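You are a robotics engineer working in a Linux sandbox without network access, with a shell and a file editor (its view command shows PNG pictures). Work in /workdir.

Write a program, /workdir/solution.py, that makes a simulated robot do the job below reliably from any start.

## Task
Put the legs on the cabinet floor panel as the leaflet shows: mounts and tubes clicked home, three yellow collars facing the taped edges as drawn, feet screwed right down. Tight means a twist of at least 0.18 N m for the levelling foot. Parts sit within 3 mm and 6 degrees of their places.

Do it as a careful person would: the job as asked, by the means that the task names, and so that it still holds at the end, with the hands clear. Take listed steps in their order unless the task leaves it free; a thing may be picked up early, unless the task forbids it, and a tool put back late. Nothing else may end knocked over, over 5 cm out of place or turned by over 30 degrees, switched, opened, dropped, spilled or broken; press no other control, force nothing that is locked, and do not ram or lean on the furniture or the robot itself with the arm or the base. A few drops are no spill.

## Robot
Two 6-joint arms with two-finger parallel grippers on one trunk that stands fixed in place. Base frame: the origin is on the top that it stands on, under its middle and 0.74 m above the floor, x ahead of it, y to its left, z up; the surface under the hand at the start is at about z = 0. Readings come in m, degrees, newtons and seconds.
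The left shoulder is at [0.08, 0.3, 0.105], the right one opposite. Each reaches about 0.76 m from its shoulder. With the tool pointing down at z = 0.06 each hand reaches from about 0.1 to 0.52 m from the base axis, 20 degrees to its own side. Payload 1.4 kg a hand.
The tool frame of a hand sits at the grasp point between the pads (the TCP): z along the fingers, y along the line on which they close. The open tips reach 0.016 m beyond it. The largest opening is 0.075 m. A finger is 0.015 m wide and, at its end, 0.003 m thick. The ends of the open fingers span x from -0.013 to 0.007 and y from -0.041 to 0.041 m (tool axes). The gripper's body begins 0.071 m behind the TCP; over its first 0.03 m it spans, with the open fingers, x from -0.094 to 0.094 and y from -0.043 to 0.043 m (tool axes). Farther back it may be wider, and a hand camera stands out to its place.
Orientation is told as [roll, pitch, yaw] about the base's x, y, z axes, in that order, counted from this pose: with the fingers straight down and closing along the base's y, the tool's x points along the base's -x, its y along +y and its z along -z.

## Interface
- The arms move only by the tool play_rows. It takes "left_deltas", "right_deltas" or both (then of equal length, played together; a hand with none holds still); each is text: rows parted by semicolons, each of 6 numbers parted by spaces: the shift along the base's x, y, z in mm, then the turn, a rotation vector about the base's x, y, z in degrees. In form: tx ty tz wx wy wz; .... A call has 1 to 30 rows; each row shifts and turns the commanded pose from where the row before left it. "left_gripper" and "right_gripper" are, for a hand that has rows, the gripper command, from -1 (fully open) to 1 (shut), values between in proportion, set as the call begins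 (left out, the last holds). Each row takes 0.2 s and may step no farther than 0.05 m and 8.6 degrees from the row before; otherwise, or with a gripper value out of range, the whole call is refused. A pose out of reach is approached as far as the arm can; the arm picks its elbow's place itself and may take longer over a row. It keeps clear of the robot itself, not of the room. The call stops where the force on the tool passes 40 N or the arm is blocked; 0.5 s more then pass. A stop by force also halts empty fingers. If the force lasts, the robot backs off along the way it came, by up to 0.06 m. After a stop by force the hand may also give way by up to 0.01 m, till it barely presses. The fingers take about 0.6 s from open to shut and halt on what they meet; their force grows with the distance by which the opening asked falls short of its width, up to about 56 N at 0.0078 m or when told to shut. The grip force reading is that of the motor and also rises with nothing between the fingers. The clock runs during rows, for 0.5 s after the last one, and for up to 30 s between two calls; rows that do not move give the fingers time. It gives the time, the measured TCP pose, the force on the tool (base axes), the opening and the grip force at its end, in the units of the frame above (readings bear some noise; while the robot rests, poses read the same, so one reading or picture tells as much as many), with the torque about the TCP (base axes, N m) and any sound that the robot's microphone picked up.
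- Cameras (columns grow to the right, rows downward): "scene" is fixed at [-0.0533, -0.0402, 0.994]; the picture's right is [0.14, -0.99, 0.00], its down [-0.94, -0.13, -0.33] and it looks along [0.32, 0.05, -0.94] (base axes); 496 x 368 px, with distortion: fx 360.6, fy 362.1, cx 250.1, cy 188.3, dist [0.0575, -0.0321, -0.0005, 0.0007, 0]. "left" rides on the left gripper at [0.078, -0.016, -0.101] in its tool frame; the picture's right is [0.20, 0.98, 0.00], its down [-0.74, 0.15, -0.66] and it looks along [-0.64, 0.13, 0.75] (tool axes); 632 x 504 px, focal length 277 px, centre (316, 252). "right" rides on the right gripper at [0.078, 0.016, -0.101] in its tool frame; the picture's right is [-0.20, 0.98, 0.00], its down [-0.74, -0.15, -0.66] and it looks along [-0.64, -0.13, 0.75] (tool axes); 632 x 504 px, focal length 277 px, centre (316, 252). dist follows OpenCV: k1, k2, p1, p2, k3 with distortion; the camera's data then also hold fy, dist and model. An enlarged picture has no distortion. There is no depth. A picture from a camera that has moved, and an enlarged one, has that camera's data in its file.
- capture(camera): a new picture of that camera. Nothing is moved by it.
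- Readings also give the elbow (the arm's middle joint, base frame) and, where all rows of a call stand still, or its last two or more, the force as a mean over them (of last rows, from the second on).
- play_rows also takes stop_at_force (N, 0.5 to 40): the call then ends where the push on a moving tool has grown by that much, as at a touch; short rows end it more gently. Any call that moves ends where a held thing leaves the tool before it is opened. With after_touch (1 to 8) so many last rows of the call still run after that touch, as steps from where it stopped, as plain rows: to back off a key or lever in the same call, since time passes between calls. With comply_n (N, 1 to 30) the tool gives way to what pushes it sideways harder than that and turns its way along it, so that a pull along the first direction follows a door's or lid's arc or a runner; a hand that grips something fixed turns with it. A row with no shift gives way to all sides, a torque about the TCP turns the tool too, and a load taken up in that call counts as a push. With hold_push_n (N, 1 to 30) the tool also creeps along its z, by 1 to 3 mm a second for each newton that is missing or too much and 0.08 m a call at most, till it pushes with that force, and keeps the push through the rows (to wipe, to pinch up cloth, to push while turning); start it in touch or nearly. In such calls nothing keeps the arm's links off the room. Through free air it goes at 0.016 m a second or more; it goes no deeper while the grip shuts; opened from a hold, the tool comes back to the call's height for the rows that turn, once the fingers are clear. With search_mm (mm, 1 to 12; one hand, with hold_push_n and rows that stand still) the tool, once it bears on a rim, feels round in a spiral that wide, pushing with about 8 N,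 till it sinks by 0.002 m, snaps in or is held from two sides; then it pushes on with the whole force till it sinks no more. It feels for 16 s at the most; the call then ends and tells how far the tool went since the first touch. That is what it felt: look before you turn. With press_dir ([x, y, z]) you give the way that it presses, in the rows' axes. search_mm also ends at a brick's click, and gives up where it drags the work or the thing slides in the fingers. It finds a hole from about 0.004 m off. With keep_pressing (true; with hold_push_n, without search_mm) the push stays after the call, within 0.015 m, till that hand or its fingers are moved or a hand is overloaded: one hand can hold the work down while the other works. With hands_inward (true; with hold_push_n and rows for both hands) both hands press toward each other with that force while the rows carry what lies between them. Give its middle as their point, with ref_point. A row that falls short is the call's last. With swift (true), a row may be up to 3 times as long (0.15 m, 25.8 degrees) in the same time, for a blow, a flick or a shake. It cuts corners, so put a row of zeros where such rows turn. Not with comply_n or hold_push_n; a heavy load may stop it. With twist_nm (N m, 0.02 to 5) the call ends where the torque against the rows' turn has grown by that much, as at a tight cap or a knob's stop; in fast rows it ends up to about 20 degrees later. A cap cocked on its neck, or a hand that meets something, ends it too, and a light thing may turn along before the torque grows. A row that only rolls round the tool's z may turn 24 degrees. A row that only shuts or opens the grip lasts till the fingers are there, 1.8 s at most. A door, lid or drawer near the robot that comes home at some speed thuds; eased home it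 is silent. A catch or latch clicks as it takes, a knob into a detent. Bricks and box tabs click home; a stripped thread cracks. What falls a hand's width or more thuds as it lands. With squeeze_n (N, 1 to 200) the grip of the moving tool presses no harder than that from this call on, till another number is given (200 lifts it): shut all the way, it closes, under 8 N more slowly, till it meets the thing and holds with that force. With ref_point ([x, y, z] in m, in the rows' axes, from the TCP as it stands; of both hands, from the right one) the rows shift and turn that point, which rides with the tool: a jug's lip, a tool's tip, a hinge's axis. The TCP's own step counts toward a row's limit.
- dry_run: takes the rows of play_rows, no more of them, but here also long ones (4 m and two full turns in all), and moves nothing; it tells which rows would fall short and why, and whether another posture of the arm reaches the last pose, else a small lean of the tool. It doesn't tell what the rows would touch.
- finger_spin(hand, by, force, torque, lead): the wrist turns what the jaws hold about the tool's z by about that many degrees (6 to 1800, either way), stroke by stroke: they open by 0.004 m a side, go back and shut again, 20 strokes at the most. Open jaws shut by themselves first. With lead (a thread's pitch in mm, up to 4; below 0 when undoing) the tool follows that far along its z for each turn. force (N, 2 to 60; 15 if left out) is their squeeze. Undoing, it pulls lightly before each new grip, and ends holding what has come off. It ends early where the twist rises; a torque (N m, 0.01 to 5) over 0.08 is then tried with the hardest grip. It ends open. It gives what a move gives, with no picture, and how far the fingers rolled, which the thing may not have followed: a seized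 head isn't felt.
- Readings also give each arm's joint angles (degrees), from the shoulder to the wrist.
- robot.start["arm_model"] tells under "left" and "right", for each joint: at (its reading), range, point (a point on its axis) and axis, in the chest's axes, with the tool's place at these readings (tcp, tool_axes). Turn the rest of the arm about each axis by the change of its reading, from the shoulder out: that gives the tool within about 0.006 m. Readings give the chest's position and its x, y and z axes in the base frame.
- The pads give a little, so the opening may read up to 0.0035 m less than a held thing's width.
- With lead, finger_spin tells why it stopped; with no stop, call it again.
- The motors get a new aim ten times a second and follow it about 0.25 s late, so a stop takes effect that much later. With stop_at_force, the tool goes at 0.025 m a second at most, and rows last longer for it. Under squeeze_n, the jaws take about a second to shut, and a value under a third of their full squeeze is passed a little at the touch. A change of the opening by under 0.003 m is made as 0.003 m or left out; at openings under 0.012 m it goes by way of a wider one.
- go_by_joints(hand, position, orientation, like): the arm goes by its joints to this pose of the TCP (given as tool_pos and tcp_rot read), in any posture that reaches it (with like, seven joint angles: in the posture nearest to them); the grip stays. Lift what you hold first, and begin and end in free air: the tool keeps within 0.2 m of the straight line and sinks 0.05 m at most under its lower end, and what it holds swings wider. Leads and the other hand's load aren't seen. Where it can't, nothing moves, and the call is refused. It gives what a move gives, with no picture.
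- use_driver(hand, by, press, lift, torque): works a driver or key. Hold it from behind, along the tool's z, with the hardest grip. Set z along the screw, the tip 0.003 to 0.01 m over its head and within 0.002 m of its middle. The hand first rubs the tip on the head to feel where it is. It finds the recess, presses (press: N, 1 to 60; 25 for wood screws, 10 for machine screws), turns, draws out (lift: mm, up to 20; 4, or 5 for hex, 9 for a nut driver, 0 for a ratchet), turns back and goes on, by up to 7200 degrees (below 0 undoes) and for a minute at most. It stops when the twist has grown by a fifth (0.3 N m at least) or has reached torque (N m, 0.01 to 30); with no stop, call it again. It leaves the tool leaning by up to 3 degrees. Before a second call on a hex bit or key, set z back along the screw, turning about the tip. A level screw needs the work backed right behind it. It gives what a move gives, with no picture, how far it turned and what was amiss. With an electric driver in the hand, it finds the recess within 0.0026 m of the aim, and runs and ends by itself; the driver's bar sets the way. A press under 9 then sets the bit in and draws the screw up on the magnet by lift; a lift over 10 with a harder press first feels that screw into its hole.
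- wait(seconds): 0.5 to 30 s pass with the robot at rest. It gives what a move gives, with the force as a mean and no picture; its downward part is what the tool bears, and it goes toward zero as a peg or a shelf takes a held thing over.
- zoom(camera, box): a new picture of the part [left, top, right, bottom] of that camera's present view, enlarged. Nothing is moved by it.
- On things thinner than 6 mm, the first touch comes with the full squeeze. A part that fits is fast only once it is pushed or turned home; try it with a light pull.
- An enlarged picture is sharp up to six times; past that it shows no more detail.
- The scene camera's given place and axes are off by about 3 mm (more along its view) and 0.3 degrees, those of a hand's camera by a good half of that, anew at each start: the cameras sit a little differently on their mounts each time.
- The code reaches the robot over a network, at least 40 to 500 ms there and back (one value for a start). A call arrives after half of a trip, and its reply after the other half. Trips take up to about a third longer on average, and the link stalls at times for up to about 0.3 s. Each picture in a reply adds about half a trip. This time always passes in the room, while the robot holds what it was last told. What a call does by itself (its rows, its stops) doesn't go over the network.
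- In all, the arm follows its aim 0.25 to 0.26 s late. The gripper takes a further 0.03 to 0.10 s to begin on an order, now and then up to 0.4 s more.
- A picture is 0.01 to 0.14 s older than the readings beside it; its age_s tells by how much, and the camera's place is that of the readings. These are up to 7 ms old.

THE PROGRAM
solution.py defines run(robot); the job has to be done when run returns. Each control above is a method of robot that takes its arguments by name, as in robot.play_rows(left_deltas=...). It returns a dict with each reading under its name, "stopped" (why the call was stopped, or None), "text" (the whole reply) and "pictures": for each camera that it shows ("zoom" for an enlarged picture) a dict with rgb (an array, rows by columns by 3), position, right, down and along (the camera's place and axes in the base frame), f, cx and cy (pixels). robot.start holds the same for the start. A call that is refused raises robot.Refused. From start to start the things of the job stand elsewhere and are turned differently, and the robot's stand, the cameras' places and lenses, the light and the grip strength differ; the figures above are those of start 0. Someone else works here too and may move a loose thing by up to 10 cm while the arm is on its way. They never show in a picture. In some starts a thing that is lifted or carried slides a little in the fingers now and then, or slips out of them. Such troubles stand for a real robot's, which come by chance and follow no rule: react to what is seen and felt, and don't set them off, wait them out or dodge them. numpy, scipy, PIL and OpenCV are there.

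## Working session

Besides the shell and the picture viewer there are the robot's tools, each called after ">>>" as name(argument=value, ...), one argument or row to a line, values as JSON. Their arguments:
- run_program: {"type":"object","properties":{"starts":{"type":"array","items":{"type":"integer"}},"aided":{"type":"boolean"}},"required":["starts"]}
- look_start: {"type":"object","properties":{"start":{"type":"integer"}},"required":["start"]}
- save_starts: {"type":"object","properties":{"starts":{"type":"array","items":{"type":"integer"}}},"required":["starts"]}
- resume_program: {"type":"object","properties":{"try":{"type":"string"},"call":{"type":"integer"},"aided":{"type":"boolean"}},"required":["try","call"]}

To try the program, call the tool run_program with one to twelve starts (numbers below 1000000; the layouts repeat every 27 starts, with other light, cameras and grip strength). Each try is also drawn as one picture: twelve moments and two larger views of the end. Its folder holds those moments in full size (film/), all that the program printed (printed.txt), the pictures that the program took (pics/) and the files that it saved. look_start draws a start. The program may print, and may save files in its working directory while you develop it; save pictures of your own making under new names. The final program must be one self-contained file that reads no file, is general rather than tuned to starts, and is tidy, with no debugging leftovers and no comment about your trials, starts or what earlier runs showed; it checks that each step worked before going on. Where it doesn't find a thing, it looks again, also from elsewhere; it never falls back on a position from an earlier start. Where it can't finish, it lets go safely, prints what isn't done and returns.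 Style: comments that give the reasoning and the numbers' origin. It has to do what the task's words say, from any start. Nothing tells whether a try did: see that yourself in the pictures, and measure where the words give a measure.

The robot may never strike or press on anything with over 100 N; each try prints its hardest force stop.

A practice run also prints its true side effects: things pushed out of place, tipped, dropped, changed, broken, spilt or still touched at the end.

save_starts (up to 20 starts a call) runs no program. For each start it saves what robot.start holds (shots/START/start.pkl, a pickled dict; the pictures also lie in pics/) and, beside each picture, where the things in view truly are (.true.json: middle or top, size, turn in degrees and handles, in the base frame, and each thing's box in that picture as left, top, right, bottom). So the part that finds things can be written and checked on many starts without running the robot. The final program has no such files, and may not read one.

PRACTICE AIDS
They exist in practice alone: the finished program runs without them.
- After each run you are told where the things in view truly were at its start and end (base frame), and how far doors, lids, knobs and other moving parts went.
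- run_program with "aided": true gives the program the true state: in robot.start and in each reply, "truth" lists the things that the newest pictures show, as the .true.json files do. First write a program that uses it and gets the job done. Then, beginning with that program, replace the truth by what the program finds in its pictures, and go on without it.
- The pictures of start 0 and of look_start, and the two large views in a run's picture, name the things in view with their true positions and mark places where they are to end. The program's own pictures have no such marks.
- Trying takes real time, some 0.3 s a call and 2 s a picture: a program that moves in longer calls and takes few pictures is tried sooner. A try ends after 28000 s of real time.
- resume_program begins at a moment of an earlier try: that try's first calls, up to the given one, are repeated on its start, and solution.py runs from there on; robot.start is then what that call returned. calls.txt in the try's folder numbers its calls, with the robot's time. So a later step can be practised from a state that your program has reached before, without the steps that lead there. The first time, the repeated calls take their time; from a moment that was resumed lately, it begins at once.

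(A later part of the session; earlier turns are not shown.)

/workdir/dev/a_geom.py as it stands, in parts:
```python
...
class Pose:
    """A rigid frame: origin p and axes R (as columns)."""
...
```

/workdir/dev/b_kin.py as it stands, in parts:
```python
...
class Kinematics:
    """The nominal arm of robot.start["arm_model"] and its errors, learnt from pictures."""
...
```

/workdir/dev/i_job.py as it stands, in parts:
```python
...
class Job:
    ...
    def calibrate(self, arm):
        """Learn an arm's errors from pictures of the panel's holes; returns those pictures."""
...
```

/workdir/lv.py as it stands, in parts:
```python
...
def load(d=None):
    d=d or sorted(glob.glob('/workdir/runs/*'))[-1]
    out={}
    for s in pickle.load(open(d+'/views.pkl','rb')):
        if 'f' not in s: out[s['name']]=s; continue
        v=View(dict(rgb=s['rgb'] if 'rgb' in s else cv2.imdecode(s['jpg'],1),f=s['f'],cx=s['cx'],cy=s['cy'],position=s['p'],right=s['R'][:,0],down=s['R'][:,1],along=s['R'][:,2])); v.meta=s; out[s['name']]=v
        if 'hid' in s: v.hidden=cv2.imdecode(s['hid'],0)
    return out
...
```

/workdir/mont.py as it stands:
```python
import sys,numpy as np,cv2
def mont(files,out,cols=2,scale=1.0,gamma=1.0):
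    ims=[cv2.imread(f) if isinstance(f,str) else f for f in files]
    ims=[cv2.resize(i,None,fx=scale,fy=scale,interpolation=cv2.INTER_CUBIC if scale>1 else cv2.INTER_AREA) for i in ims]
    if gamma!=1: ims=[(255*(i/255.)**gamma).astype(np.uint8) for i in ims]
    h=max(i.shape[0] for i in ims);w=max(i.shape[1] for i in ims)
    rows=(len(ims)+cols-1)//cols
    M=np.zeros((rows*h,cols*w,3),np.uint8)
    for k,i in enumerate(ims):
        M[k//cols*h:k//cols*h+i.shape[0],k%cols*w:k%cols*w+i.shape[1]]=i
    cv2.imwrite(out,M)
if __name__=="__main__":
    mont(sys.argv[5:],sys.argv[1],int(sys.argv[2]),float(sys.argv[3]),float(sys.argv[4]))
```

```bash
cd /workdir && cat dev/g_survey.py dev/h_plan.py; cat lv.py bx.sh
```

```text
# The table is mapped in cells of 4 mm, over all that the hands can reach.
CELL = 0.004
MAP_X, MAP_Y = np.arange(-0.1, 0.8, CELL), np.arange(-0.6, 0.7, CELL)
# Each kind's radius (mm) at these heights (m) when it stands on the table.
LEVELS = (0.008, 0.02, 0.032, 0.05, 0.07, 0.095)
PROFILES = {"mount": (26, 22, 22, 0, 0, 0), "foot": (13, 13, 26, 0, 0, 0), "tube": (18,) * 6,
            "collar": (24, 0, 0, 0, 0, 0)}
# The arms' base plates and the scene camera's pole.
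ROBOT_STANDS = [prism(rectangle(24, 96, y - 100, y + 100), 0, 20) for y in (300, -300)] + [prism(circle(45), 0, 20)]


class Part:
    def __init__(self, kind, pose):
        self.kind, self.pose = kind, pose

    def pieces(self):
        return [(COLOURS[self.kind], SHAPES[self.kind])]

    def solids(self):
        return [self.pose(solid) for solid in SHAPES[self.kind]]

    def middle(self):
        return self.pose([-0.009 * (self.kind == "collar"), 0, HEIGHTS[self.kind] / 2])


def solids_of(parts):
    return [solid for part in parts for solid in part.solids()]


def colour_masks(view):
    """Where a picture shows the green mat, and black and yellow things.

    Ratios of colours hold in sun and shadow: in logarithms the mat's green exceeds its red and
    blue by 0.14 to 0.27 and that of grey things by under 0.08; yellow has 0.8 more red than blue."""
    if not view.masks:
        red, green, blue = np.log(cv2.GaussianBlur(view.rgb.astype(np.float32), (0, 0), 1.2) + 6).transpose(2, 0, 1)
        yellow = red - blue > 0.75
        mat = (green - (red + blue) / 2 > 0.12) & ~yellow & (view.hidden == 0)
        level = np.median(green[mat]) if mat.any() else 4.4
        view.masks = {"mat": mat & (green > level - 1.6), "yellow": yellow,
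                      "black": (green < level - 1.6) | (~mat & ~yellow & (green < level - 0.25))}
    return view.masks


def on_level(view, image, z):
    """A picture laid on the map's cells at a height; 0 where they are out of view."""
    camera = np.array([[view.f, 0, view.centre[0]], [0, view.f, view.centre[1]], [0, 0, 1]]) @ view.pose.R.T
    mapping = camera @ np.c_[[0, CELL, 0], [CELL, 0, 0], [MAP_X[0], MAP_Y[0], z] - view.pose.p]
    laid = cv2.warpPerspective(image.astype(np.float32), mapping, (len(MAP_Y), len(MAP_X)),
                               flags=cv2.INTER_LINEAR | cv2.WARP_INVERSE_MAP)
    depth = mapping[2, 0] * np.arange(len(MAP_Y)) + mapping[2, 1] * np.arange(len(MAP_X))[:, None] + mapping[2, 2]
    return laid * (depth > 0.04)


def footprints(solids, border):
    """The map's cells that lie under the solids or within the border (m) of them."""
    under = np.zeros((len(MAP_X), len(MAP_Y)), np.uint8)
    for solid in solids:
        cells = (solid[:, 1::-1] - [MAP_Y[0], MAP_X[0]]) / CELL
        cv2.fillConvexPoly(under, np.round(cells[hull_of(cells)]).astype(np.int32), 1)
    return cv2.dilate(under, np.ones((2 * round(border / CELL) + 1,) * 2)) > 0


def disc_mean(grid, inner, outer):
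    """The mean of a map over a ring (radii in mm) round each cell."""
    radii = 1000 * CELL * np.hypot(*np.mgrid[-12:13, -12:13])
    ring = ((radii >= inner) & (radii <= outer)).astype(np.float32)
    return cv2.filter2D(grid, -1, ring / ring.sum())


def likely_places(views, others, on_panel):
    """(score, x, y, z, kind), best first: places where all pictures show a kind's colour within
    its shape, and some show another just round it."""
    def laid(view, mask, z):
        return np.where(on_panel, on_level(view, mask, z + PANEL_TOP), on_level(view, mask, z))

    votes = {colour: np.zeros((len(LEVELS), len(MAP_X), len(MAP_Y)), np.float32) for colour in ("black", "yellow")}
    seen = np.zeros_like(votes["black"])
    for view in views:
        masks, clear = colour_masks(view), (view.hidden | cover(view, others, 1)) == 0
        for level, z in enumerate(LEVELS):
            seen[level] += laid(view, clear, z)
            for colour in votes:
                votes[colour][level] += laid(view, masks[colour] & clear, z)
    places, robot = [], footprints(ROBOT_STANDS, 0.015) | (MAP_X[:, None] < 0.03)
    for kind in PROFILES:
        full = (votes[COLOURS[kind]] / (seen + 0.1)) ** 2
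        if kind == "collar":    # its ring is filled in
            full[0] = cv2.morphologyEx(full[0], cv2.MORPH_CLOSE, cv2.getStructuringElement(cv2.MORPH_ELLIPSE, (13, 13)))
        within = np.mean([disc_mean(grid, 0, r - 3) for grid, r in zip(full, PROFILES[kind]) if r], axis=0)
        around = np.mean([disc_mean(grid, r + 4 if r else 0, max(r + 14, 30)) for grid, r in zip(full, PROFILES[kind])], axis=0)
        score = within - around
        peaks = (score == cv2.dilate(score, np.ones((7, 7)))) & (score > 0.15) & ~robot
        places += [(score[i, j], MAP_X[i], MAP_Y[j], PANEL_TOP * on_panel[i, j], kind) for i, j in zip(*np.nonzero(peaks))]
    return sorted(places, reverse=True)


def clearest(views, part, others, count):
    """The views that show most pixels of a part."""
    def pixels(view):
        if not view.inside(view.project(part.middle())) or view.depth(part.middle()) < 0.06:
            return 0.0
        shown = cover(view, part.solids())
        clear = shown & ~(view.hidden | cover(view, others))
        return clear.sum() * (clear.sum() / (shown.sum() + 1)) ** 3

    worth = np.array([pixels(view) for view in views])
    return [views[i] for i in np.argsort(-worth)[:count] if worth[i] > 60]


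def fit_standing(views, part, others, spread, turns=(0,), slack=0.0005):
    """Fit a part that stands within 3 spreads (mm) of its pose; returns the share and length seen."""
    fits = []
    for turn in turns:
        pose = part.pose.turned_about(part.middle(), about_z(turn))
        freedom = freedom_about(pose, pose, (spread, spread, 0.5), (0.1, 0.1, 8))
        sweep = (0, 1, 5) if part.kind in ("mount", "collar") else (0, 1)
        fits.append(fit_outline(views, part.pieces(), pose, freedom, others, sweep, slack))
    part.pose, share, length = max(fits, key=lambda fit: fit[1])
    return share, length


def find_parts(views, wanted, panel, others):
    """Parts that stand on the table or the panel, of the kinds in the list, apart from the known solids."""
    found, tried = [], []
    places = likely_places(views, others, footprints([panel(PANEL_SHAPE)], 0))
    for _, x, y, z, kind in places[:80]:
        spot, missing = np.array([x, y, z]), list(wanted)
        for part in found:
            missing.remove(part.kind)
        if kind not in missing or any(norm(spot - other) < 0.02 for other in tried) \
                or any(norm(spot - part.pose.p) < 0.038 for part in found):
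            continue
        tried.append(spot)
        # Every kind that is likely about here is tried; its outline and its fill decide.
        known, rivals = others + solids_of(found), []
        for score, x, y, z, rival in places:
            if np.hypot(x - spot[0], y - spot[1]) < 0.015:
                part = Part(rival, flat_pose(x, y, z))
                part.pose = part.pose.shifted((part.pose.p - part.middle()) * [1, 1, 0])
                turns = {"mount": (0, 45), "collar": range(0, 360, 45)}.get(rival, (0,))
                share, length = fit_standing(clearest(views, part, known, 3), part, known, 3, turns)
                if share > 0.5 and share + score > 1.22 and length > 0.1:
                    rivals.append((share + score, part))
        best = max(rivals, key=lambda rival: rival[0], default=(0, None))[1]
        if best and best.kind in missing:
            found.append(best)
    for part in found:
        known = others + solids_of(other for other in found if other is not part)
        fit_standing(clearest(views, part, known, 4), part, known, 1)
    return found


def is_gone(view, part, others):
    """Whether a picture shows enough of a part's place to say that the part isn't there."""
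    if view.depth(part.middle()) < 0.06:
        return False
    place = cover(view, part.solids())
    shown = (place & ~(view.hidden | cover(view, others, 2))) > 0
    if shown.sum() < max(150, 0.5 * place.sum()) or not view.inside(view.project(part.middle())):
        return False
    slack = 2 * int(0.003 * view.scale(part.middle())) + 1
    return cv2.dilate(colour_masks(view)[COLOURS[part.kind]].astype(np.uint8), np.ones((slack, slack)))[shown].mean() < 0.55


def clutter_heights(views, known):
    """How high (m) things that aren't among the known solids may stand on each cell.

    A spot is empty if some picture shows the mat through it."""
    heights = np.full((len(MAP_X), len(MAP_Y)), np.inf, np.float32)
    for view in views:
        mat = cv2.erode(colour_masks(view)["mat"].astype(np.uint8), np.ones((5, 5)))
        for z in np.arange(0.0, 0.091, 0.015):
            heights[(on_level(view, mat, z) > 0.9) & (heights > z)] = z
    heights[footprints(known, 0.012)] = 0
    plates = footprints(ROBOT_STANDS, 0.03)
    heights[plates] = np.minimum(heights[plates], 0.02)
    # What was never seen through (leaflets, the room beyond the mat) is taken to be the taller
    # the wider it is: it rises about as steeply as the leaflet leans.
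    inside = CELL * cv2.distanceTransform(np.isinf(heights).astype(np.uint8), cv2.DIST_L2, 5)
    heights = np.where(inside > 0, 0.09 + 2.0 * np.maximum(inside - 0.03, 0), heights).astype(np.float32)
    return cv2.dilate(cv2.morphologyEx(heights, cv2.MORPH_OPEN, np.ones((3, 3))), np.ones((5, 5)))


# How each kind is held and where it goes. Lengths in m, from the part's origin or the table.
#   grasp: the TCP's height on the part; the fingertips, 0.016 beyond it, then clear what is below.
#   opening: about 0.01 a side more than its width.   width: what the fingers read on it.
#   turns: the tool's azimuths on it that meet round, bare wall.   period: its symmetry.
#   seat: its height when home.   entry: how far above home it meets the rim that it goes into.
Handling = collections.namedtuple("Handling", "grasp opening width turns period seat entry")
HANDLING = {
    "mount": Handling(0.035, 0.062, 0.0422, list(range(0, 360, 10)), 90, 0.009, 0.009),
    "tube": Handling(0.092, 0.054, 0.0343, list(range(0, 360, 10)), 10, 0.022, 0.022),
    "collar": Handling(0.0195, 0.062, 0.0415, [a + b for a in (0, 180) for b in range(-30, 31, 10)], 360, 0.084, 0.042),
    "foot": Handling(0.036, 0.072, 0.0525, list(range(0, 360, 10)), 10, 0.099, 0.027),
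}
# As the leaflet draws it: the two collars at the FRONT tape face it, the far one at the END tape faces that.
COLLAR_YAWS = {0: 90.0, 2: 0.0, 3: 0.0}
LEANS = (-30, -20, -10, 0, 8, 15, 20, 25, 30, 35, 42, 50)
HOVER = 0.04      # from this far above its grasp the open fingers clear any part's top
STROKE = 40       # degrees to either side while screwing
# (x, y, radius, top) of the arms' shoulders, the camera's pole and its foot.
ROBOT_POSTS = [(0.06, 0.3, 0.035, 0.12), (0.06, -0.3, 0.035, 0.12), (0, 0, 0.025, 1.0), (0, 0, 0.048, 0.06)]

Move = collections.namedtuple("Move", "cost arm part grasp goal leg")


def filled(box):
    """Points at most 15 mm apart throughout a solid with two rings of four corners."""
    corners = box[[0, 1, 3, 2, 4, 5, 7, 6]].reshape(2, 2, 2, 3)
    for axis in range(3):
        low, high = np.take(corners, 0, axis), np.take(corners, 1, axis)
        corners = np.linspace(low, high, int(np.linalg.norm(high - low, axis=-1).max() / 0.015) + 2, axis=axis)
    return corners.reshape(-1, 3)


def hand_points(arm, gap):
    """The fingers, the gripper's body, the wrist and the camera, in the tool's frame."""
    wrist, camera = prism(rectangle(-35, 35, -35, 35), -190, -130), prism(rectangle(-19, 19, -19, 19), -34, 4)
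    return np.vstack([filled(box) for box in hand_solids(gap) + [wrist, arm.lens_place(camera)]])


def posts_of(part):
    """Upright cylinders (x, y, radius, top) that hold a part."""
    x, y, _ = part.middle()
    base, top = part.pose.p[2], part.pose.p[2] + HEIGHTS[part.kind]
    return {"mount": [(x, y, 0.036, base + 0.013), (x, y, 0.023, top)], "tube": [(x, y, 0.021, top)],
            "collar": [(x, y, 0.03, top)], "foot": [(x, y, 0.027, top)]}[part.kind]


def shortfall(have, want, unit):
    return (max(want - have, 0.0) / unit) ** 2


class Bench:
    """What is known of the table: the panel, the parts on it and off it, and other things."""

    def __init__(self, panel):
        self.panel = panel
        self.fitted = [{} for _ in LEG_PLACES]    # for each leg, kind: pose in the panel's frame
        self.loose = []
        self.clutter = np.zeros((len(MAP_X), len(MAP_Y)))

    def seat(self, kind, leg):
        yaw = COLLAR_YAWS[leg] if kind == "collar" else 0.0
        return self.panel * flat_pose(*LEG_PLACES[leg, :2], HANDLING[kind].seat - PANEL_TOP, yaw)

    def open_legs(self, kind):
        return [leg for leg in (COLLAR_YAWS if kind == "collar" else range(4)) if kind not in self.fitted[leg]]

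    def fitted_parts(self, but_leg=None):
        return [Part(kind, self.panel * pose) for leg, parts in enumerate(self.fitted) if leg != but_leg
                for kind, pose in parts.items()]

    def pieces(self):
        """The panel with all that is fitted to it, as pieces in its own frame, from the back to the front."""
        solids = {"black": [], "yellow": []}
        for leg, parts in enumerate(self.fitted):
            if not parts:
                solids["black"] += [prism(circle(1000 * HOLE_RADIUS, *1000 * hole[:2]), 0, 0) for hole in HOLES[4 * leg:4 * leg + 4]]
            for kind, pose in parts.items():    # a mount's pegs are out of sight
                solids[COLOURS[kind]] += [pose(solid) for solid in SHAPES[kind][:2 if kind == "mount" else None]]
        return [("white", [PANEL_FACE])] + [piece for piece in solids.items() if piece[1]]

    def posts(self, but_part=None, but_leg=None):
        parts = [part for part in self.loose if part is not but_part] + self.fitted_parts(but_leg)
        return np.array(ROBOT_POSTS + [post for part in parts for post in posts_of(part)])

    def clearance(self, points, posts, floor_weight=1.0):
        """How far (m) the points stay from what is known, and how far above what may be there."""
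        aside = np.hypot(points[:, 0, None] - posts[:, 0], points[:, 1, None] - posts[:, 1]) - posts[:, 2]
        local = self.panel.inv()(points)
        known = min(np.maximum(aside, points[:, 2, None] - posts[:, 3]).min(), floor_weight * points[:, 2].min(),
                    np.maximum(np.abs(local[:, :2]).max(1) - PANEL_SHAPE.max(), floor_weight * local[:, 2]).min())
        cells = np.clip(np.round((points[:, :2] - [MAP_X[0], MAP_Y[0]]) / CELL).astype(int), 0, np.array(self.clutter.shape) - 1)
        heights = self.clutter[cells[:, 0], cells[:, 1]]
        return known, np.where(heights > 0, points[:, 2] - heights, 1.0).min()

    def stance_cost(self, arm, pose, rise, points, posts):
        """How awkward it is to work with the tool at a pose and up to rise above it; inf if it can't be."""
        # The top is tried a little farther out, to leave room for corrections.
        top = pose.raised(rise).shifted(about_z(arm.azimuth(pose.p)) @ [0.008, 0, 0])
        if min(arm.kin.margin(arm.kin.inverse(end)) for end in (top, pose)) < -5:
            return np.inf
        # Heights over the table are known better than distances aside, and a touch there is harmless.
        known, unknown = self.clearance(pose(points), posts, floor_weight=5.0)
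        if known < 0.002:
            return np.inf
        low = arm.kin.solve(pose)
        margin = min(arm.kin.margin(low), arm.kin.margin(arm.kin.solve(top)))
        own = arm.own_clearance(low) if margin > 2 else -1.0
        if own < 0:
            return np.inf
        return (shortfall(margin, 10, 6) + shortfall(own, 0.012, 0.004) + shortfall(known, 0.013, 0.005)
                + min(shortfall(unknown, 0.005, 0.01), 8.0))

    def stances(self, arms, kind, pose, rise, posts, turns=range(0, 360, 10)):
        """Costs of holding a part at a pose, by arm, lean and tens of degrees of azimuth on the part."""
        costs = np.full((len(arms), len(LEANS), 36), np.inf)
        for a, arm in enumerate(arms):
            points = hand_points(arm, HANDLING[kind].opening)
            for turn in turns if norm(pose.p - arm.kin.base) < 0.68 else ():
                askew = abs(wrap(pose.yaw + turn - arm.azimuth(pose.p)))
                for b, lean in enumerate(LEANS if askew < 115 else ()):
                    cost = self.stance_cost(arm, pose * grasp_on(kind, turn, lean), rise, points, posts)
                    costs[a, b, turn // 10] = cost + (lean / 35) ** 2 + (askew / 80) ** 2
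        return costs

    def resting_places(self, part):
        """Where a part could be set down on the way: on the panel between the legs, or on bare mat."""
        places = [self.panel([x, y, 0]) for x in (-0.08, -0.04, 0, 0.04) for y in (-0.08, -0.04, 0, 0.04, 0.08)
                  if min(abs(x), abs(y)) < 0.02]
        places += [self.panel([x, y, -PANEL_TOP]) for x in np.arange(-0.13, 0.1, 0.06) for y in (-0.19, 0.19)]
        places += [self.panel([-0.19, y, -PANEL_TOP]) for y in (-0.1, -0.05, 0, 0.05)] + [part.pose.p]
        ring, posts = np.c_[circle(0.038, count=12), np.full(12, 0.01)], self.posts(part)
        return [place for place in places if min(self.clearance(place + ring, posts, 5.0)) > 0.003]

    def next_move(self, arms, kind, banned):
        """The best move toward fitting the parts of a kind, or None; banned(arm, part, grasp) is left out."""
        handling = HANDLING[kind]
        parts, legs = [part for part in self.loose if part.kind == kind], self.open_legs(kind)
        takes = [self.stances(arms, kind, part.pose, HOVER, self.posts(part), handling.turns) for part in parts]
        for part, take in zip(parts, takes):
            for a, b, k in zip(*np.nonzero(np.isfinite(take))):
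                take[a, b, k] += 2 * over_rib(kind, 10 * k) + 20 * banned(arms[a], part.pose * grasp_on(kind, 10 * k, LEANS[b]))
        puts = [self.stances(arms, kind, self.seat(kind, leg), handling.entry + 0.012, self.posts(but_leg=leg)) for leg in legs]

        def move(take, put, part, goal, leg):
            cost, (a, b, turn, more) = cheapest(take, put, handling)
            return Move(cost, arms[a], part, grasp_on(kind, turn, LEANS[b]), goal * flat_pose(0, 0, 0, more), leg)

        direct = {(i, j): move(takes[i], puts[j], parts[i], self.seat(kind, leg), leg)
                  for i in range(len(parts)) for j, leg in enumerate(legs)}
        if not direct:
            return None
        # Parts are dealt to legs so that few need a second move, and the easiest goes first.
        count = min(len(parts), len(legs))
        deals = [list(zip(some, order)) for some in itertools.combinations(range(len(parts)), count)
                 for order in itertools.permutations(range(len(legs)), count)]
        deal = min(deals, key=lambda pairs: sum(min(direct[pair].cost, 9.0) for pair in pairs))
        best = min((direct[pair] for pair in deal), key=lambda found: found.cost)
        if best.cost > 5.0:    # else no two moves would be better
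            for i, j in deal:
                for place in self.resting_places(parts[i]):
                    rests = self.stances(arms, kind, Pose(place), HOVER, self.posts(parts[i]), range(0, 360, 10))
                    for yaw in range(0, handling.period, 10):
                        rest = np.roll(rests, -yaw // 10, axis=2)
                        first = move(takes[i], rest, parts[i], flat_pose(*place, yaw), None)
                        cost = first.cost + cheapest(rest, puts[j], handling)[0] + 2.0
                        if cost < best.cost:
                            best = first._replace(cost=cost)
                if best.cost < 8.0:
                    break
        return best if np.isfinite(best.cost) else None

    def route(self, arm, goal, points, posts, lowest):
        """Postures up, across and down to a pose, at the height that keeps the points clearest."""
        def column(pose, start):
            postures = [start]
            for height in np.arange(0.02, 0.3 - pose.p[2], 0.02):
                posture = arm.within_reach(pose.raised(height))
                if posture is None:
                    break
                postures.append(posture)
            return postures

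        end = arm.within_reach(goal, 1.0)
        if end is None:
            return None
        up, down, best = column(arm.pose, arm.posture()), column(goal, end), (np.inf, None)
        for height in np.arange(lowest, 0.3, 0.02):
            rise, fall = (postures[:max(round((height - pose.p[2]) / 0.02), 0) + 1]
                          for postures, pose in ((up, arm.pose), (down, goal)))
            across = arm.between(rise[-1], fall[-1])
            # On the way the arm trails and sags by up to 0.015 m.
            gaps = [self.clearance(arm.kin.true_pose(q)(points), posts) for q in across]
            cost = 3 * height + max(shortfall(known, 0.03, 0.01) + min(shortfall(unknown, 0.02, 0.02), 4) for known, unknown in gaps)
            if cost < best[0] and min(known for known, _ in gaps) > 0:
                best = (cost, (rise[1:], across, fall[-2::-1] if len(fall) > 1 else []))
            if cost < 3 * height + 0.05:
                break
        return best[1]


def over_rib(kind, turn):
    """A mount has ribs on its diagonals, up to 0.012 m below its rim."""
    return kind == "mount" and abs(wrap(turn, 90)) > 10


def grasp_on(kind, turn, lean):
    """The tool's pose in the part's frame."""
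    return tool_pose((0, 0, HANDLING[kind].grasp + 0.006 * over_rib(kind, turn)), turn, lean)


def cheapest(take, put, handling):
    """The least cost of one grasp at both ends, and its arm, lean, turn and the part's extra turn."""
    extras = range(0, 360, handling.period)
    turns = np.array(handling.turns) // 10 % 36
    costs = np.array([(take + np.roll(put, -extra // 10, axis=2))[:, :, turns] for extra in extras])
    e, a, b, k = np.unravel_index(costs.argmin(), costs.shape)
    return costs.min(), (a, b, 10 * turns[k], extras[e])
import pickle,glob,sys
for f in sorted(glob.glob('/workdir/dev/[a-j]_*.py')): exec(open(f).read())
from mont import mont
np.set_printoptions(precision=2,suppress=True,linewidth=170)
def load(d=None):
    d=d or sorted(glob.glob('/workdir/runs/*'))[-1]
    out={}
    for s in pickle.load(open(d+'/views.pkl','rb')):
        if 'f' not in s: out[s['name']]=s; continue
        v=View(dict(rgb=s['rgb'] if 'rgb' in s else cv2.imdecode(s['jpg'],1),f=s['f'],cx=s['cx'],cy=s['cy'],position=s['p'],right=s['R'][:,0],down=s['R'][:,1],along=s['R'][:,2])); v.meta=s; out[s['name']]=v
        if 'hid' in s: v.hidden=cv2.imdecode(s['hid'],0)
    return out
def bgr(v,gamma=0.55,flip=False,name=True):
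    im=(255*(v.rgb[:,:,::-1]/255.)**gamma).astype(np.uint8).copy()
    for solids,p,R in v.meta.get('fits',()):
        P=Pose(p,R)
        for u in v.project(P(outline(v,solids,P)[0])): cv2.circle(im,(int(u[0]*8),int(u[1]*8)),5,(0,0,255) if v.hidden[int(u[1]),int(u[0])]==0 else (255,120,0),-1,cv2.LINE_AA,3)
    if flip: im=im[::-1,::-1].copy()
    if name: cv2.putText(im,v.meta['name'],(5,22),0,.7,(0,0,255),2)
    return im
KINDS={'leg mount':'mount','leg tube':'tube','plinth collar':'collar','levelling foot':'foot'}
def truth_parts(truth,panel=None):
    T=[t for t in truth if 'panel' in t['name']][0]; tp=flat_pose(*T['centre'][:2],.018,T['yaw']+90)
    M=panel*tp.inv() if panel is not None else Pose(); out=[]
    for t in truth:
        if t['name'] in KINDS:
            k=KINDS[t['name']]; P=flat_pose(*t['centre'][:2],t['foot_top_z'][0],t['yaw']+90)
            if k=='collar': P=P.shifted(P.R[:,0]*.0067)
            out.append((k,M*P))
    return M*tp,out
def survey_data(d):
    V=load(d); S=pickle.load(open(d+'/state.pkl','rb')); panel=Pose(*S['panel'])
    c=V['scene_close']; fix=match_holes(c,panel,.02)[0]*c.pose.inv()
    for n,v in V.items():
        if n.startswith('scene'): v.pose=fix*v.pose
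        v.hidden=cover(v,v.meta['block'],3)
    return V,S,panel
def log(*a): pass
def save(*a,**k): pass
if __name__=="__main__":
    V=load(sorted(glob.glob('/workdir/runs/'+sys.argv[1]+'*'))[-1]); pat=sys.argv[4] if len(sys.argv)>4 else ''
    mont([bgr(v,flip=v.rgb.shape[0]>400) for n,v in V.items() if isinstance(v,View) and re.search(pat,n)],'v/a.png',int(sys.argv[2]),float(sys.argv[3]))
cat dev/[a-j]_*.py dev/x_dev.py "$@" > solution.py
```

>>> run_program(
  starts=[0],
)

```text
start 0: the program ran to its end; ended at 744 s after 467 calls; force stops 0; side effects: none; picture: runs/019_start0/film.png
truly, at the start (base frame, m): cabinet floor panel middle [0.29, 0.059, 0.009], turned -91.0 degrees; plinth collar middle [0.395, 0.244, 0.012], turned -62.0 degrees; plinth collar middle [0.449, 0.342, 0.012], turned -95.0 degrees; plinth collar middle [0.487, 0.123, 0.012], turned -31.0 degrees; leg mount middle [0.197, 0.241, 0.018], turned -85.0 degrees; leg tube middle [0.374, -0.122, 0.052], turned -87.0 degrees; levelling foot middle [0.104, -0.063, 0.021], turned -75.0 degrees; leg mount middle [0.163, 0.356, 0.018], turned -104.0 degrees; leg tube middle [0.382, -0.211, 0.052], turned -77.0 degrees; levelling foot middle [0.182, -0.191, 0.021], turned -87.0 degrees; leg mount middle [0.292, 0.246, 0.018], turned -81.0 degrees; leg tube middle [0.502, -0.155, 0.052], turned -104.0 degrees; levelling foot middle [0.278, -0.144, 0.021], turned -61.0 degrees; leg mount middle [0.286, 0.344, 0.018], turned -104.0 degrees; leg tube middle [0.485, -0.247, 0.052], turned -69.0 degrees; levelling foot middle [0.297, -0.257, 0.021], turned -83.0 degrees
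truly, at the end (base frame, m): cabinet floor panel middle [0.289, 0.059, 0.009], turned -91.0 degrees; plinth collar middle [0.395, 0.244, 0.012], turned -62.0 degrees; plinth collar middle [0.449, 0.342, 0.012], turned -95.0 degrees; plinth collar middle [0.487, 0.123, 0.012], turned -31.0 degrees; leg tube middle [0.374, -0.122, 0.052], turned -87.0 degrees; levelling foot middle [0.104, -0.063, 0.021], turned -75.0 degrees; leg mount middle [0.204, 0.152, 0.027], turned 179.0 degrees; leg tube middle [0.201, -0.032, 0.074], turned -30.0 degrees; levelling foot middle [0.182, -0.191, 0.021], turned -87.0 degrees; leg mount middle [0.201, -0.032, 0.027], turned 179.0 degrees; leg tube middle [0.204, 0.152, 0.074], turned -49.0 degrees; levelling foot middle [0.278, -0.144, 0.021], turned -61.0 degrees; leg mount middle [0.377, -0.034, 0.027], turned 89.0 degrees; leg tube middle [0.377, -0.034, 0.074], turned -36.0 degrees; levelling foot middle [0.297, -0.257, 0.021], turned -83.0 degrees; purple oven breaker middle [0.345, -0.316, 0.037], turned -90.0 degrees
Looking again: a collar isn't where it was.
Looking again: a foot isn't where it was.
Looking again: a collar isn't where it was.
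Looking again: a collar isn't where it was.
Looking again: a collar isn't where it was.
Looking again: a collar isn't where it was.
Looking again: a collar isn't where it was.
```

```bash
cd /workdir; cut -c1-200 runs/019_start0/log.txt | head -230
```

```text
   ! 8 taken : 
   ! 10 taken : 
   ! 12 taken : 
   ! 14 taken : 
   ! 16 taken : 
   ! 18 taken : 
   ! 20 taken : 
   ! 22 taken : 
cal left [0.73 0.36 0.31 0.5  0.27 0.45 0.75 0.36] [0.41 1.31 1.08]
   ! 26 taken : 
   ! 28 taken : 
   ! 30 taken : 
   ! 32 taken : 
   ! 34 taken : 
   ! 36 taken : 
   ! 38 taken : 
   ! 40 taken : 
cal right [0.29 0.26 0.35 0.3  0.3  0.68 0.63 0.17] [0.23 0.77 0.07]
   ! 45 taken : 
   ! 48 taken : 
   ! 50 taken : 
   ! 54 taken : 
   ! 57 taken : 
   ! 59 taken : 
survey 15 15 [('c', 484, 120, 2), ('c', 453, 334, -1), ('c', 396, 240, 1), ('m', 286, 239, 0), ('t', 368, -130, -1), ('m', 157, 350, -1), ('m', 191, 234, -1), ('t', 494, -164, 0), ('f', 175, -199, 0),
@ 59 cpu 9 real 67
MOVE mount 1 left 0.1 [190.67 233.84  -0.56] lean 0 t 80.9
   ! 63 taken : 
   loose 1.0 0.22 [-0.27 -0.85  0.97] -0.5
   grip 0.0435 [ 0.5 -1.4  2.8] [ 0.14 -0.04 -0.08]
   held 1.0 0.16 [-0.36 -1.7  -0.12] [ 0.35 -0.49  0.07] y -1.49
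   ! 73 taken : 
   panel 1.0 0.33 [-0.7   0.39  0.01] -0.03
   aim (0, 0) [ 0.28  0.47 11.54]
   sunk 19 [1.08 0.37 1.49] [1.4 0.4 3.4]
      press 8 [ 1.9  0.1 12.4] 44.6 0
      press 16 [ 2.9 -1.7 20.1] 43.6 0
   ! 84 heard : snap
      press 22 [ 1.3 -0.9 23.5] 42.0 1
   home -0.2 [ 1.7 -1.1  4.1] 1
@ 86 cpu 16 real 106
MOVE mount 2 left 0.2 [286.5  238.5   -0.47] lean 0 t 135.9
   ! 90 taken : 
   loose 0.98 0.23 [-0.23 -0.25  0.72] -0.3
   grip 0.0422 [-1.9  0.4  0.4] [0.45 0.25 1.61]
   held 0.91 0.15 [-2.95 -0.92 -1.34] [-0.05 -0.31  0.11] y -0.95
   ! 102 taken : 
   panel 1.0 0.33 [ 2.2  -0.47 -0.46] 0.04
   aim (0, 0) [ 0.2   0.27 11.64]
   sunk 14 [ 0.7  -1.23  9.38] [ 0.6 -2.   4.1]
   aim (1.5, 0) [-0.24 -1.54 11.59]
   sunk 19 [-0.67  0.12  1.18] [ 1.2 -3.   4.8]
      press 8 [ 0.4 -0.3 11.2] 41.8 1
      press 16 [ 0.9 -1.2 17.6] 40.9 1
      press 22 [ 0.2 -0.2 23.8] 40.1 1
   ! 122 heard : snap
      press 27 [-0.9  3.7 26.1] 38.7 2
   home -0.5 [ 2.  -2.2  7.1] 2
@ 124 cpu 21 real 155
MOVE mount 0 left 1.6 [280.8  336.19  -0.79] lean 15 t 188.3
   ! 129 taken : 
   loose 0.99 0.23 [-1.04  0.49  1.29] 0.4
   grip 0.0439 [0.3 0.1 1.1] [ 0.32 -0.03 -0.48]
   held 0.93 0.14 [-2.34 -0.82  0.15] [0.19 2.15 0.26] y -0.75
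   ! 139 taken : 
   panel 1.0 0.41 [-1.8  -0.49 -0.65] 0.01
   aim (0, 0) [-0.04 -0.12 11.48]
   sunk 19 [0.23 0.66 2.  ] [ 3.  -1.4  3.6]
      press 8 [0.1 0.3 8.8] 43.6 2
      press 16 [ 0.3 -0.3 15.9] 42.4 2
      press 23 [-0.2 -1.3 22.1] 39.4 2
   ! 148 heard : snap
      press 28 [-0.4  0.2 25.8] 34.3 3
   home -2.4 [ 3.5 -3.1  9.5] 3
@ 150 cpu 24 real 191
MOVE mount 3 left 5.2 [156.99 349.62  -0.92] lean 30 t 231.0
   ! 155 taken : 
   loose 1.0 0.21 [-0.7  -0.93  1.53] -0.3
   grip 0.0439 [-0.1 -0.5 -0.4] [ 0.41 -0.02  0.1 ]
   held 1.0 0.15 [-1.67 -0.44 -2.55] [ 0.33 -0.55 -0.41] y -0.4
   ! 169 taken : 
   panel 0.97 1.0 [0.65 2.34 1.  ] -0.15
   aim (0, 0) [-0.38 -0.39 11.41]
   sunk 19 [-0.3   0.25  0.39] [-1.1 -2.8  6.6]
      press 8 [-0.6 -2.7 14. ] 48.8 3
      press 16 [-2.4 -2.5 20.7] 47.8 3
   ! 177 heard : snap
      press 21 [-3.1 -2.  24.8] 46.4 4
   home 0.2 [-2.4 -4.7  6. ] 4
@ 179 cpu 39 real 243
@ 179 cpu 39 real 243
MOVE tube 2 right 0.1 [ 374.62 -219.61   -0.24] lean 8 t 105.5
   ! 184 taken : 
   loose 0.92 0.21 [0.05 0.18 0.09] -0.5
   grip 0.0337 [-0.6 -0.3  0.7] [ 1.21 -0.53  2.66]
   held 0.95 0.12 [ 0.94 -1.39 -0.92] [-0.31 -0.06  1.1 ] y -2.13
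   ! 199 taken : 
   panel 0.98 1.42 [ 0.26 -1.41 -0.08] -0.02
   aim (0, 0) [ 0.46 -0.1  24.97]
   sunk 34 [0.45 0.27 0.97] [1.3 2.8 7.5]
      press 8 [-0.1  1.6 15.3] 111.2 4
      press 15 [-0.5 -0.3 18.6] 110.8 4
   ! 210 heard : snap
      press 21 [-0.9  0.7 25. ] 108.6 5
   home -0.3 [0.3 1.  5.8] 5
@ 212 cpu 45 real 291
MOVE tube 0 right 0.4 [ 477.01 -256.06    0.31] lean 15 t 331.6
   ! 219 taken : 
   loose 1.0 0.24 [ 0.53  1.13 -0.04] 0.2
   grip 0.0354 [ 1.8 -0.2  2.1] [-0.05  0.39 -0.16]
   held 0.88 0.16 [ 0.31 -0.71 -0.74] [-0.91 -0.29 -0.03] y -2.11
   ! 230 taken : 
   panel 1.0 0.64 [-0.01  0.37 -0.06] 0.09
   aim (0, 0) [-0.52  0.59 25.72]
   sunk 29 [0.1  0.75 1.51] [2.2 1.3 4. ]
      press 8 [ 3.7  3.2 12.3] 114.2 5
      press 16 [ 0.4  0.8 15.5] 113.3 5
   ! 243 heard : snap
      press 23 [-0.9 -1.5 21.6] 111.5 6
   home -0.2 [ 0.9 -0.9  5.3] 6
@ 245 cpu 49 real 333
MOVE tube 3 right 1.0 [ 494.3  -163.61    0.02] lean 25 t 375.9
   ! 251 taken : 
   loose 0.98 0.26 [0.69 0.23 0.27] -2.0
   grip 0.0347 [1.6 0.8 0.5] [-0.5   0.46 -0.28]
   held 0.89 0.18 [ 2.22 -1.06 -1.01] [-0.97  0.1  -0.09] y -2.42
   ! 264 taken : 
   panel 1.0 0.59 [ 0.89  0.45 -0.74] -0.23
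   aim (0, 0) [-1.63  0.14 24.7 ]
   sunk 24 [-0.86  0.15  2.08] [2.  3.7 3.9]
      press 8 [0.5 2.1 9.2] 113.9 6
      press 16 [ 1.   0.9 17.8] 112.6 6
      press 22 [-0.9 -1.9 20.2] 110.7 6
      press 28 [-1.6 -3.1 23.2] 104.0 6
   ! 278 heard : snap
      press 33 [ 0.4 -0.3 27.3] 102.5 7
   home -1.5 [ 1.2 -1.   7.7] 7
@ 280 cpu 52 real 377
MOVE tube 1 left 1.5 [ 367.77 -130.24   -1.13] lean 30 t 293.9
   ! 287 taken : 
   loose 1.0 0.27 [-0.77 -0.37  0.39] 1.6
TROUBLE a collar isn't where it was
@ 288 cpu 53 real 387
   panel again [283.9   51.26  18.  ] -1.1 0.99
   ! 297 taken : 
   ! 300 taken : 
   ! 302 taken : 
   ! 306 taken : 
   ! 309 taken : 
   ! 311 taken : 
survey 8 8 [('c', 452, 334, 0), ('c', 485, 120, 1), ('c', 396, 239, 1), ('t', 367, -130, 0), ('f', 271, -152, 0), ('f', 175, -199, 0), ('f', 290, -265, 0), ('f', 97, -70, 0)]
MOVE tube 1 left 1.5 [ 366.74 -130.07   -0.2 ] lean 30 t 461.8
   ! 318 taken : 
   loose 1.0 0.26 [ 0.37 -0.16 -0.86] 3.0
TROUBLE a foot isn't where it was
@ 319 cpu 60 real 427
   panel again [283.9   51.26  18.  ] -1.1 0.99
   ! 328 taken : 
   ! 331 taken : 
   ! 333 taken : 
   ! 337 taken : 
   ! 340 taken : 
   ! 342 taken : 
survey 8 8 [('c', 452, 335, 0), ('c', 485, 119, 1), ('c', 397, 239, 1), ('t', 366, -130, 0), ('f', 271, -152, 0), ('f', 175, -199, 0), ('f', 290, -265, 0), ('f', 97, -70, 0)]
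MOVE tube 1 left 1.5 [ 366.31 -130.22    0.23] lean 30 t 513.0
   ! 348 taken : 
   loose 1.0 0.26 [ 0.62 -0.15 -0.9 ] 0.8
TROUBLE a collar isn't where it was
@ 349 cpu 67 real 465
   panel again [283.9   51.26  18.  ] -1.1 0.99
   ! 358 taken : 
   ! 361 taken : 
   ! 363 taken : 
   ! 367 taken : 
   ! 370 taken : 
   ! 372 taken : 
survey 8 8 [('c', 453, 333, 0), ('c', 486, 119, 1), ('c', 397, 239, 1), ('t', 366, -130, 1), ('f', 271, -152, 0), ('f', 175, -199, 0), ('f', 290, -265, 0), ('f', 97, -70, 1)]
MOVE tube 1 left 1.5 [ 366.39 -130.16    0.51] lean 30 t 564.9
   ! 378 taken : 
   loose 1.0 0.27 [ 0.29 -0.69 -1.41] 1.1
TROUBLE a collar isn't where it was
@ 379 cpu 74 real 505
   panel again [283.9   51.26  18.  ] -1.1 0.99
   ! 388 taken : 
   ! 391 taken : 
   ! 393 taken : 
   ! 397 taken : 
   ! 400 taken : 
   ! 402 taken : 
survey 8 8 [('c', 452, 334, 0), ('c', 485, 119, 1), ('c', 397, 239, 1), ('t', 366, -130, 0), ('f', 270, -152, 0), ('f', 175, -199, 0), ('f', 290, -265, 0), ('f', 97, -70, 1)]
MOVE tube 1 left 1.5 [ 366.19 -130.05    0.24] lean 30 t 614.8
   ! 408 taken : 
   loose 1.0 0.27 [ 0.97 -0.48 -0.86] 1.4
TROUBLE a collar isn't where it was
@ 409 cpu 81 real 547
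   panel again [283.9   51.26  18.  ] -1.1 0.99
   ! 418 taken : 
   ! 421 taken : 
   ! 423 taken : 
   ! 427 taken : 
   ! 430 taken : 
   ! 432 taken : 
survey 8 8 [('c', 452, 334, 0), ('c', 486, 120, 0), ('c', 397, 239, 1), ('t', 366, -130, 1), ('f', 270, -152, 1), ('f', 175, -199, 0), ('f', 290, -265, 1), ('f', 97, -70, 0)]
MOVE tube 1 left 1.5 [ 366.41 -129.99    0.51] lean 30 t 667.1
   ! 437 taken : 
   loose 1.0 0.26 [ 0.81 -0.4  -1.4 ] 0.9
TROUBLE a collar isn't where it was
@ 438 cpu 88 real 588
   panel again [283.9   51.26  18.  ] -1.1 0.99
   ! 447 taken : 
   ! 450 taken : 
   ! 452 taken : 
   ! 456 taken : 
   ! 459 taken : 
   ! 461 taken : 
survey 8 8 [('c', 452, 335, 0), ('c', 485, 120, 1), ('c', 397, 239, 1), ('t', 367, -130, 0), ('f', 271, -152, 0), ('f', 175, -199, 0), ('f', 290, -265, 0), ('f', 97, -70, 0)]
MOVE tube 1 left 1.5 [ 366.68 -130.17   -0.03] lean 30 t 718.4
   ! 466 taken : 
   loose 1.0 0.26 [-0.07 -1.21 -1.27] 2.0
TROUBLE a collar isn't where it was
end 467 cpu 95 real 627
```

View /workdir/runs/019_start0/film.png

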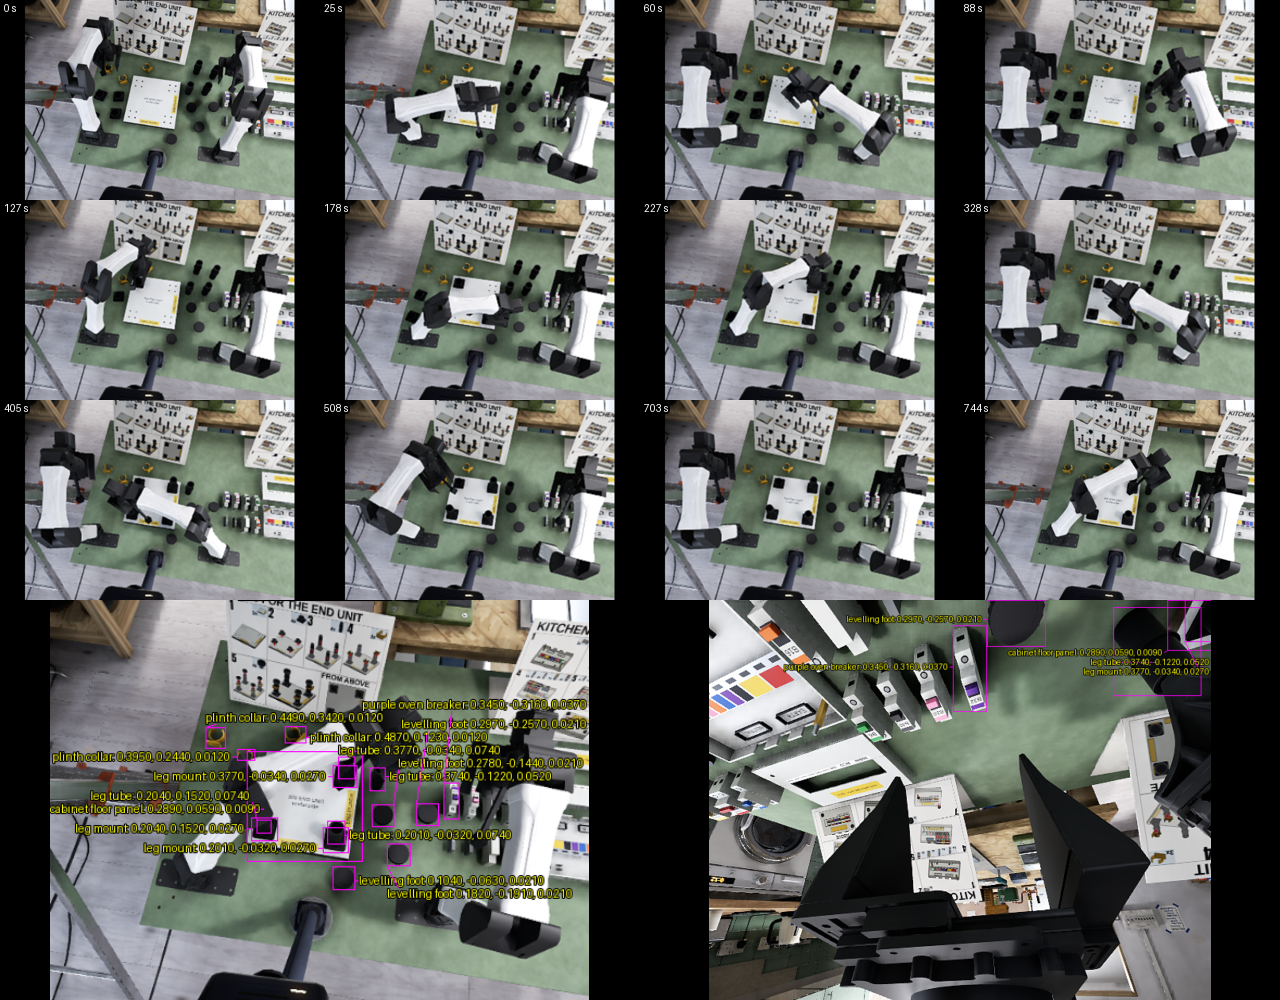

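```bash
cd /workdir && python3 lv.py 019 3 0.7 gone
```

```text
(no output)
```

View /workdir/v/a.png

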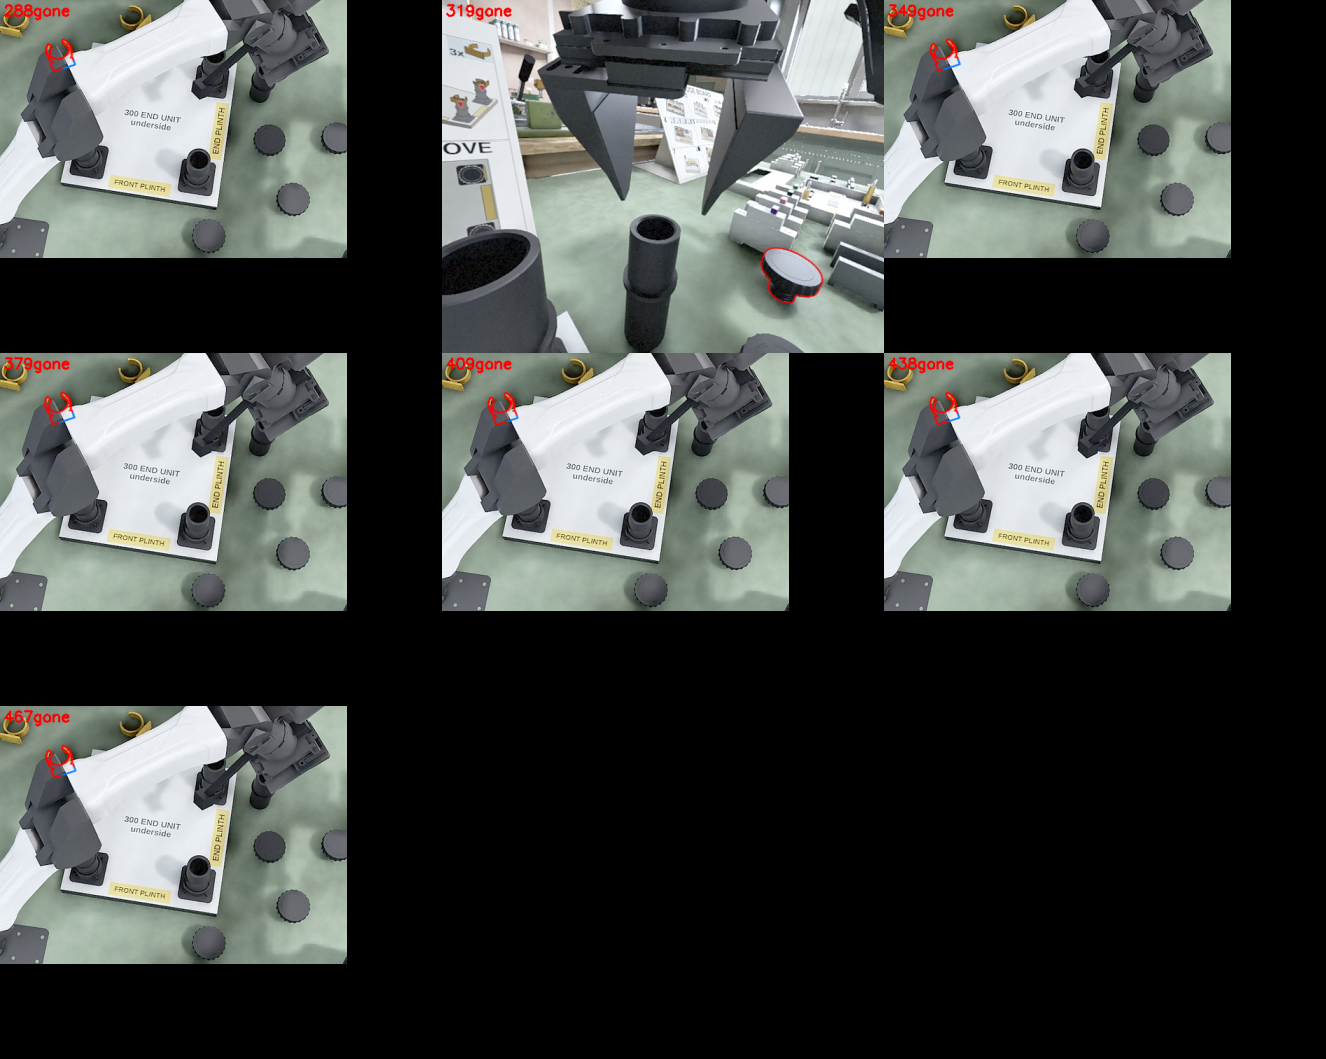

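```bash
cd /workdir && ls runs/019_start0 runs/019_start0/pics | head -20; ls shots | head; cat > t3.py <<'E'
from lv import *
V=load('runs/019_start0')
st=pickle.load(open('shots/0/start.pkl','rb'))
for side in ('left','right'):
    S=[v for n,v in V.items() if n.endswith('shots'+side)][0]['shots']
    shots=[(q,d,Pose(gp,gR),Pose(sp,sR),w) for q,d,gp,gR,sp,sR,w in S]
    for fix in (None,-2,-1,0,1,2,3):
        k=Kinematics(st['arm_model'][side],np.array(st['chest position']))
        if fix is not None:
            k.ERROR_MEAN=k.ERROR_MEAN.copy(); k.ERROR_SPREAD=k.ERROR_SPREAD.copy()
            k.ERROR_MEAN[22]=fix/1000; k.ERROR_SPREAD[22]=1e-5; k.errors=k.ERROR_MEAN.copy()
        k.calibrate(shots); m=k.calibrate(shots)
        x=(k.errors-k.ERROR_MEAN)/k.ERROR_SPREAD
        print(side,fix,'chi2',round(6*(m**2).sum(),1),'prior',round(x@x,1),k.errors[22:25]*1000,np.degrees(k.errors[25:28]),np.degrees(k.errors[:6]))
E
python3 t3.py
```

```text
runs/019_start0:
calls.txt
film
film.png
log.txt
pics
points.pkl
printed.txt
solution.py
views.pkl

runs/019_start0/pics:
000_left.json
000_left.png
000_right.json
000_right.png
000_scene.json
000_scene.png
006_zoom.json
006_zoom.png
0
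1
10
11
12
13
14
15
16
17
left None chi2 12.0 prior 5.4 [0.41 1.31 1.08] [-0.13 -0.01 -0.04] [ 0.18  0.17 -0.34  0.45  0.22  2.94]
left -2 chi2 23.7 prior 13.9 [-2.    1.48  0.82] [-0.13  0.41 -0.29] [ 0.45  0.23 -0.33  0.35  0.15  2.81]
left -1 chi2 16.1 prior 8.3 [-1.    1.41  0.93] [-0.13  0.24 -0.19] [ 0.33  0.2  -0.34  0.39  0.18  2.86]
left 0 chi2 12.4 prior 5.6 [0.   1.34 1.03] [-0.13  0.06 -0.08] [ 0.22  0.18 -0.34  0.43  0.21  2.91]
left 1 chi2 12.4 prior 6.0 [1.   1.27 1.14] [-0.12 -0.11  0.03] [ 0.12  0.15 -0.35  0.47  0.24  2.97]
left 2 chi2 15.9 prior 9.6 [2.   1.21 1.24] [-0.12 -0.29  0.14] [ 0.01  0.13 -0.35  0.51  0.27  3.03]
left 3 chi2 23.4 prior 16.0 [3.   1.15 1.35] [-0.11 -0.46  0.24] [-0.1   0.11 -0.34  0.55  0.3   3.08]
right None chi2 8.1 prior 5.6 [0.23 0.77 0.07] [0.08 0.1  0.08] [-0.55  0.34 -0.4  -0.87 -2.33 -0.61]
right -2 chi2 16.3 prior 13.7 [-2.    0.7   0.03] [ 0.1   0.48 -0.15] [-0.78  0.21 -0.38 -0.78 -2.25 -0.49]
right -1 chi2 10.4 prior 8.3 [-1.    0.75  0.04] [ 0.09  0.31 -0.05] [-0.67  0.27 -0.39 -0.82 -2.28 -0.54]
right 0 chi2 8.1 prior 5.7 [0.   0.77 0.06] [0.08 0.14 0.05] [-0.58  0.32 -0.39 -0.86 -2.32 -0.6 ]
right 1 chi2 9.2 prior 6.2 [1.   0.78 0.09] [ 0.08 -0.04  0.16] [-0.48  0.37 -0.4  -0.89 -2.35 -0.66]
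right 2 chi2 13.8 prior 9.8 [2.   0.77 0.12] [ 0.07 -0.21  0.26] [-0.38  0.42 -0.4  -0.93 -2.39 -0.72]
right 3 chi2 22.2 prior 16.0 [3.   0.77 0.15] [ 0.06 -0.38  0.35] [-0.27  0.46 -0.4  -0.96 -2.42 -0.76]
```

```bash
cd /workdir && python3 lv.py 019 4 0.55 held
```

```text
(no output)
```

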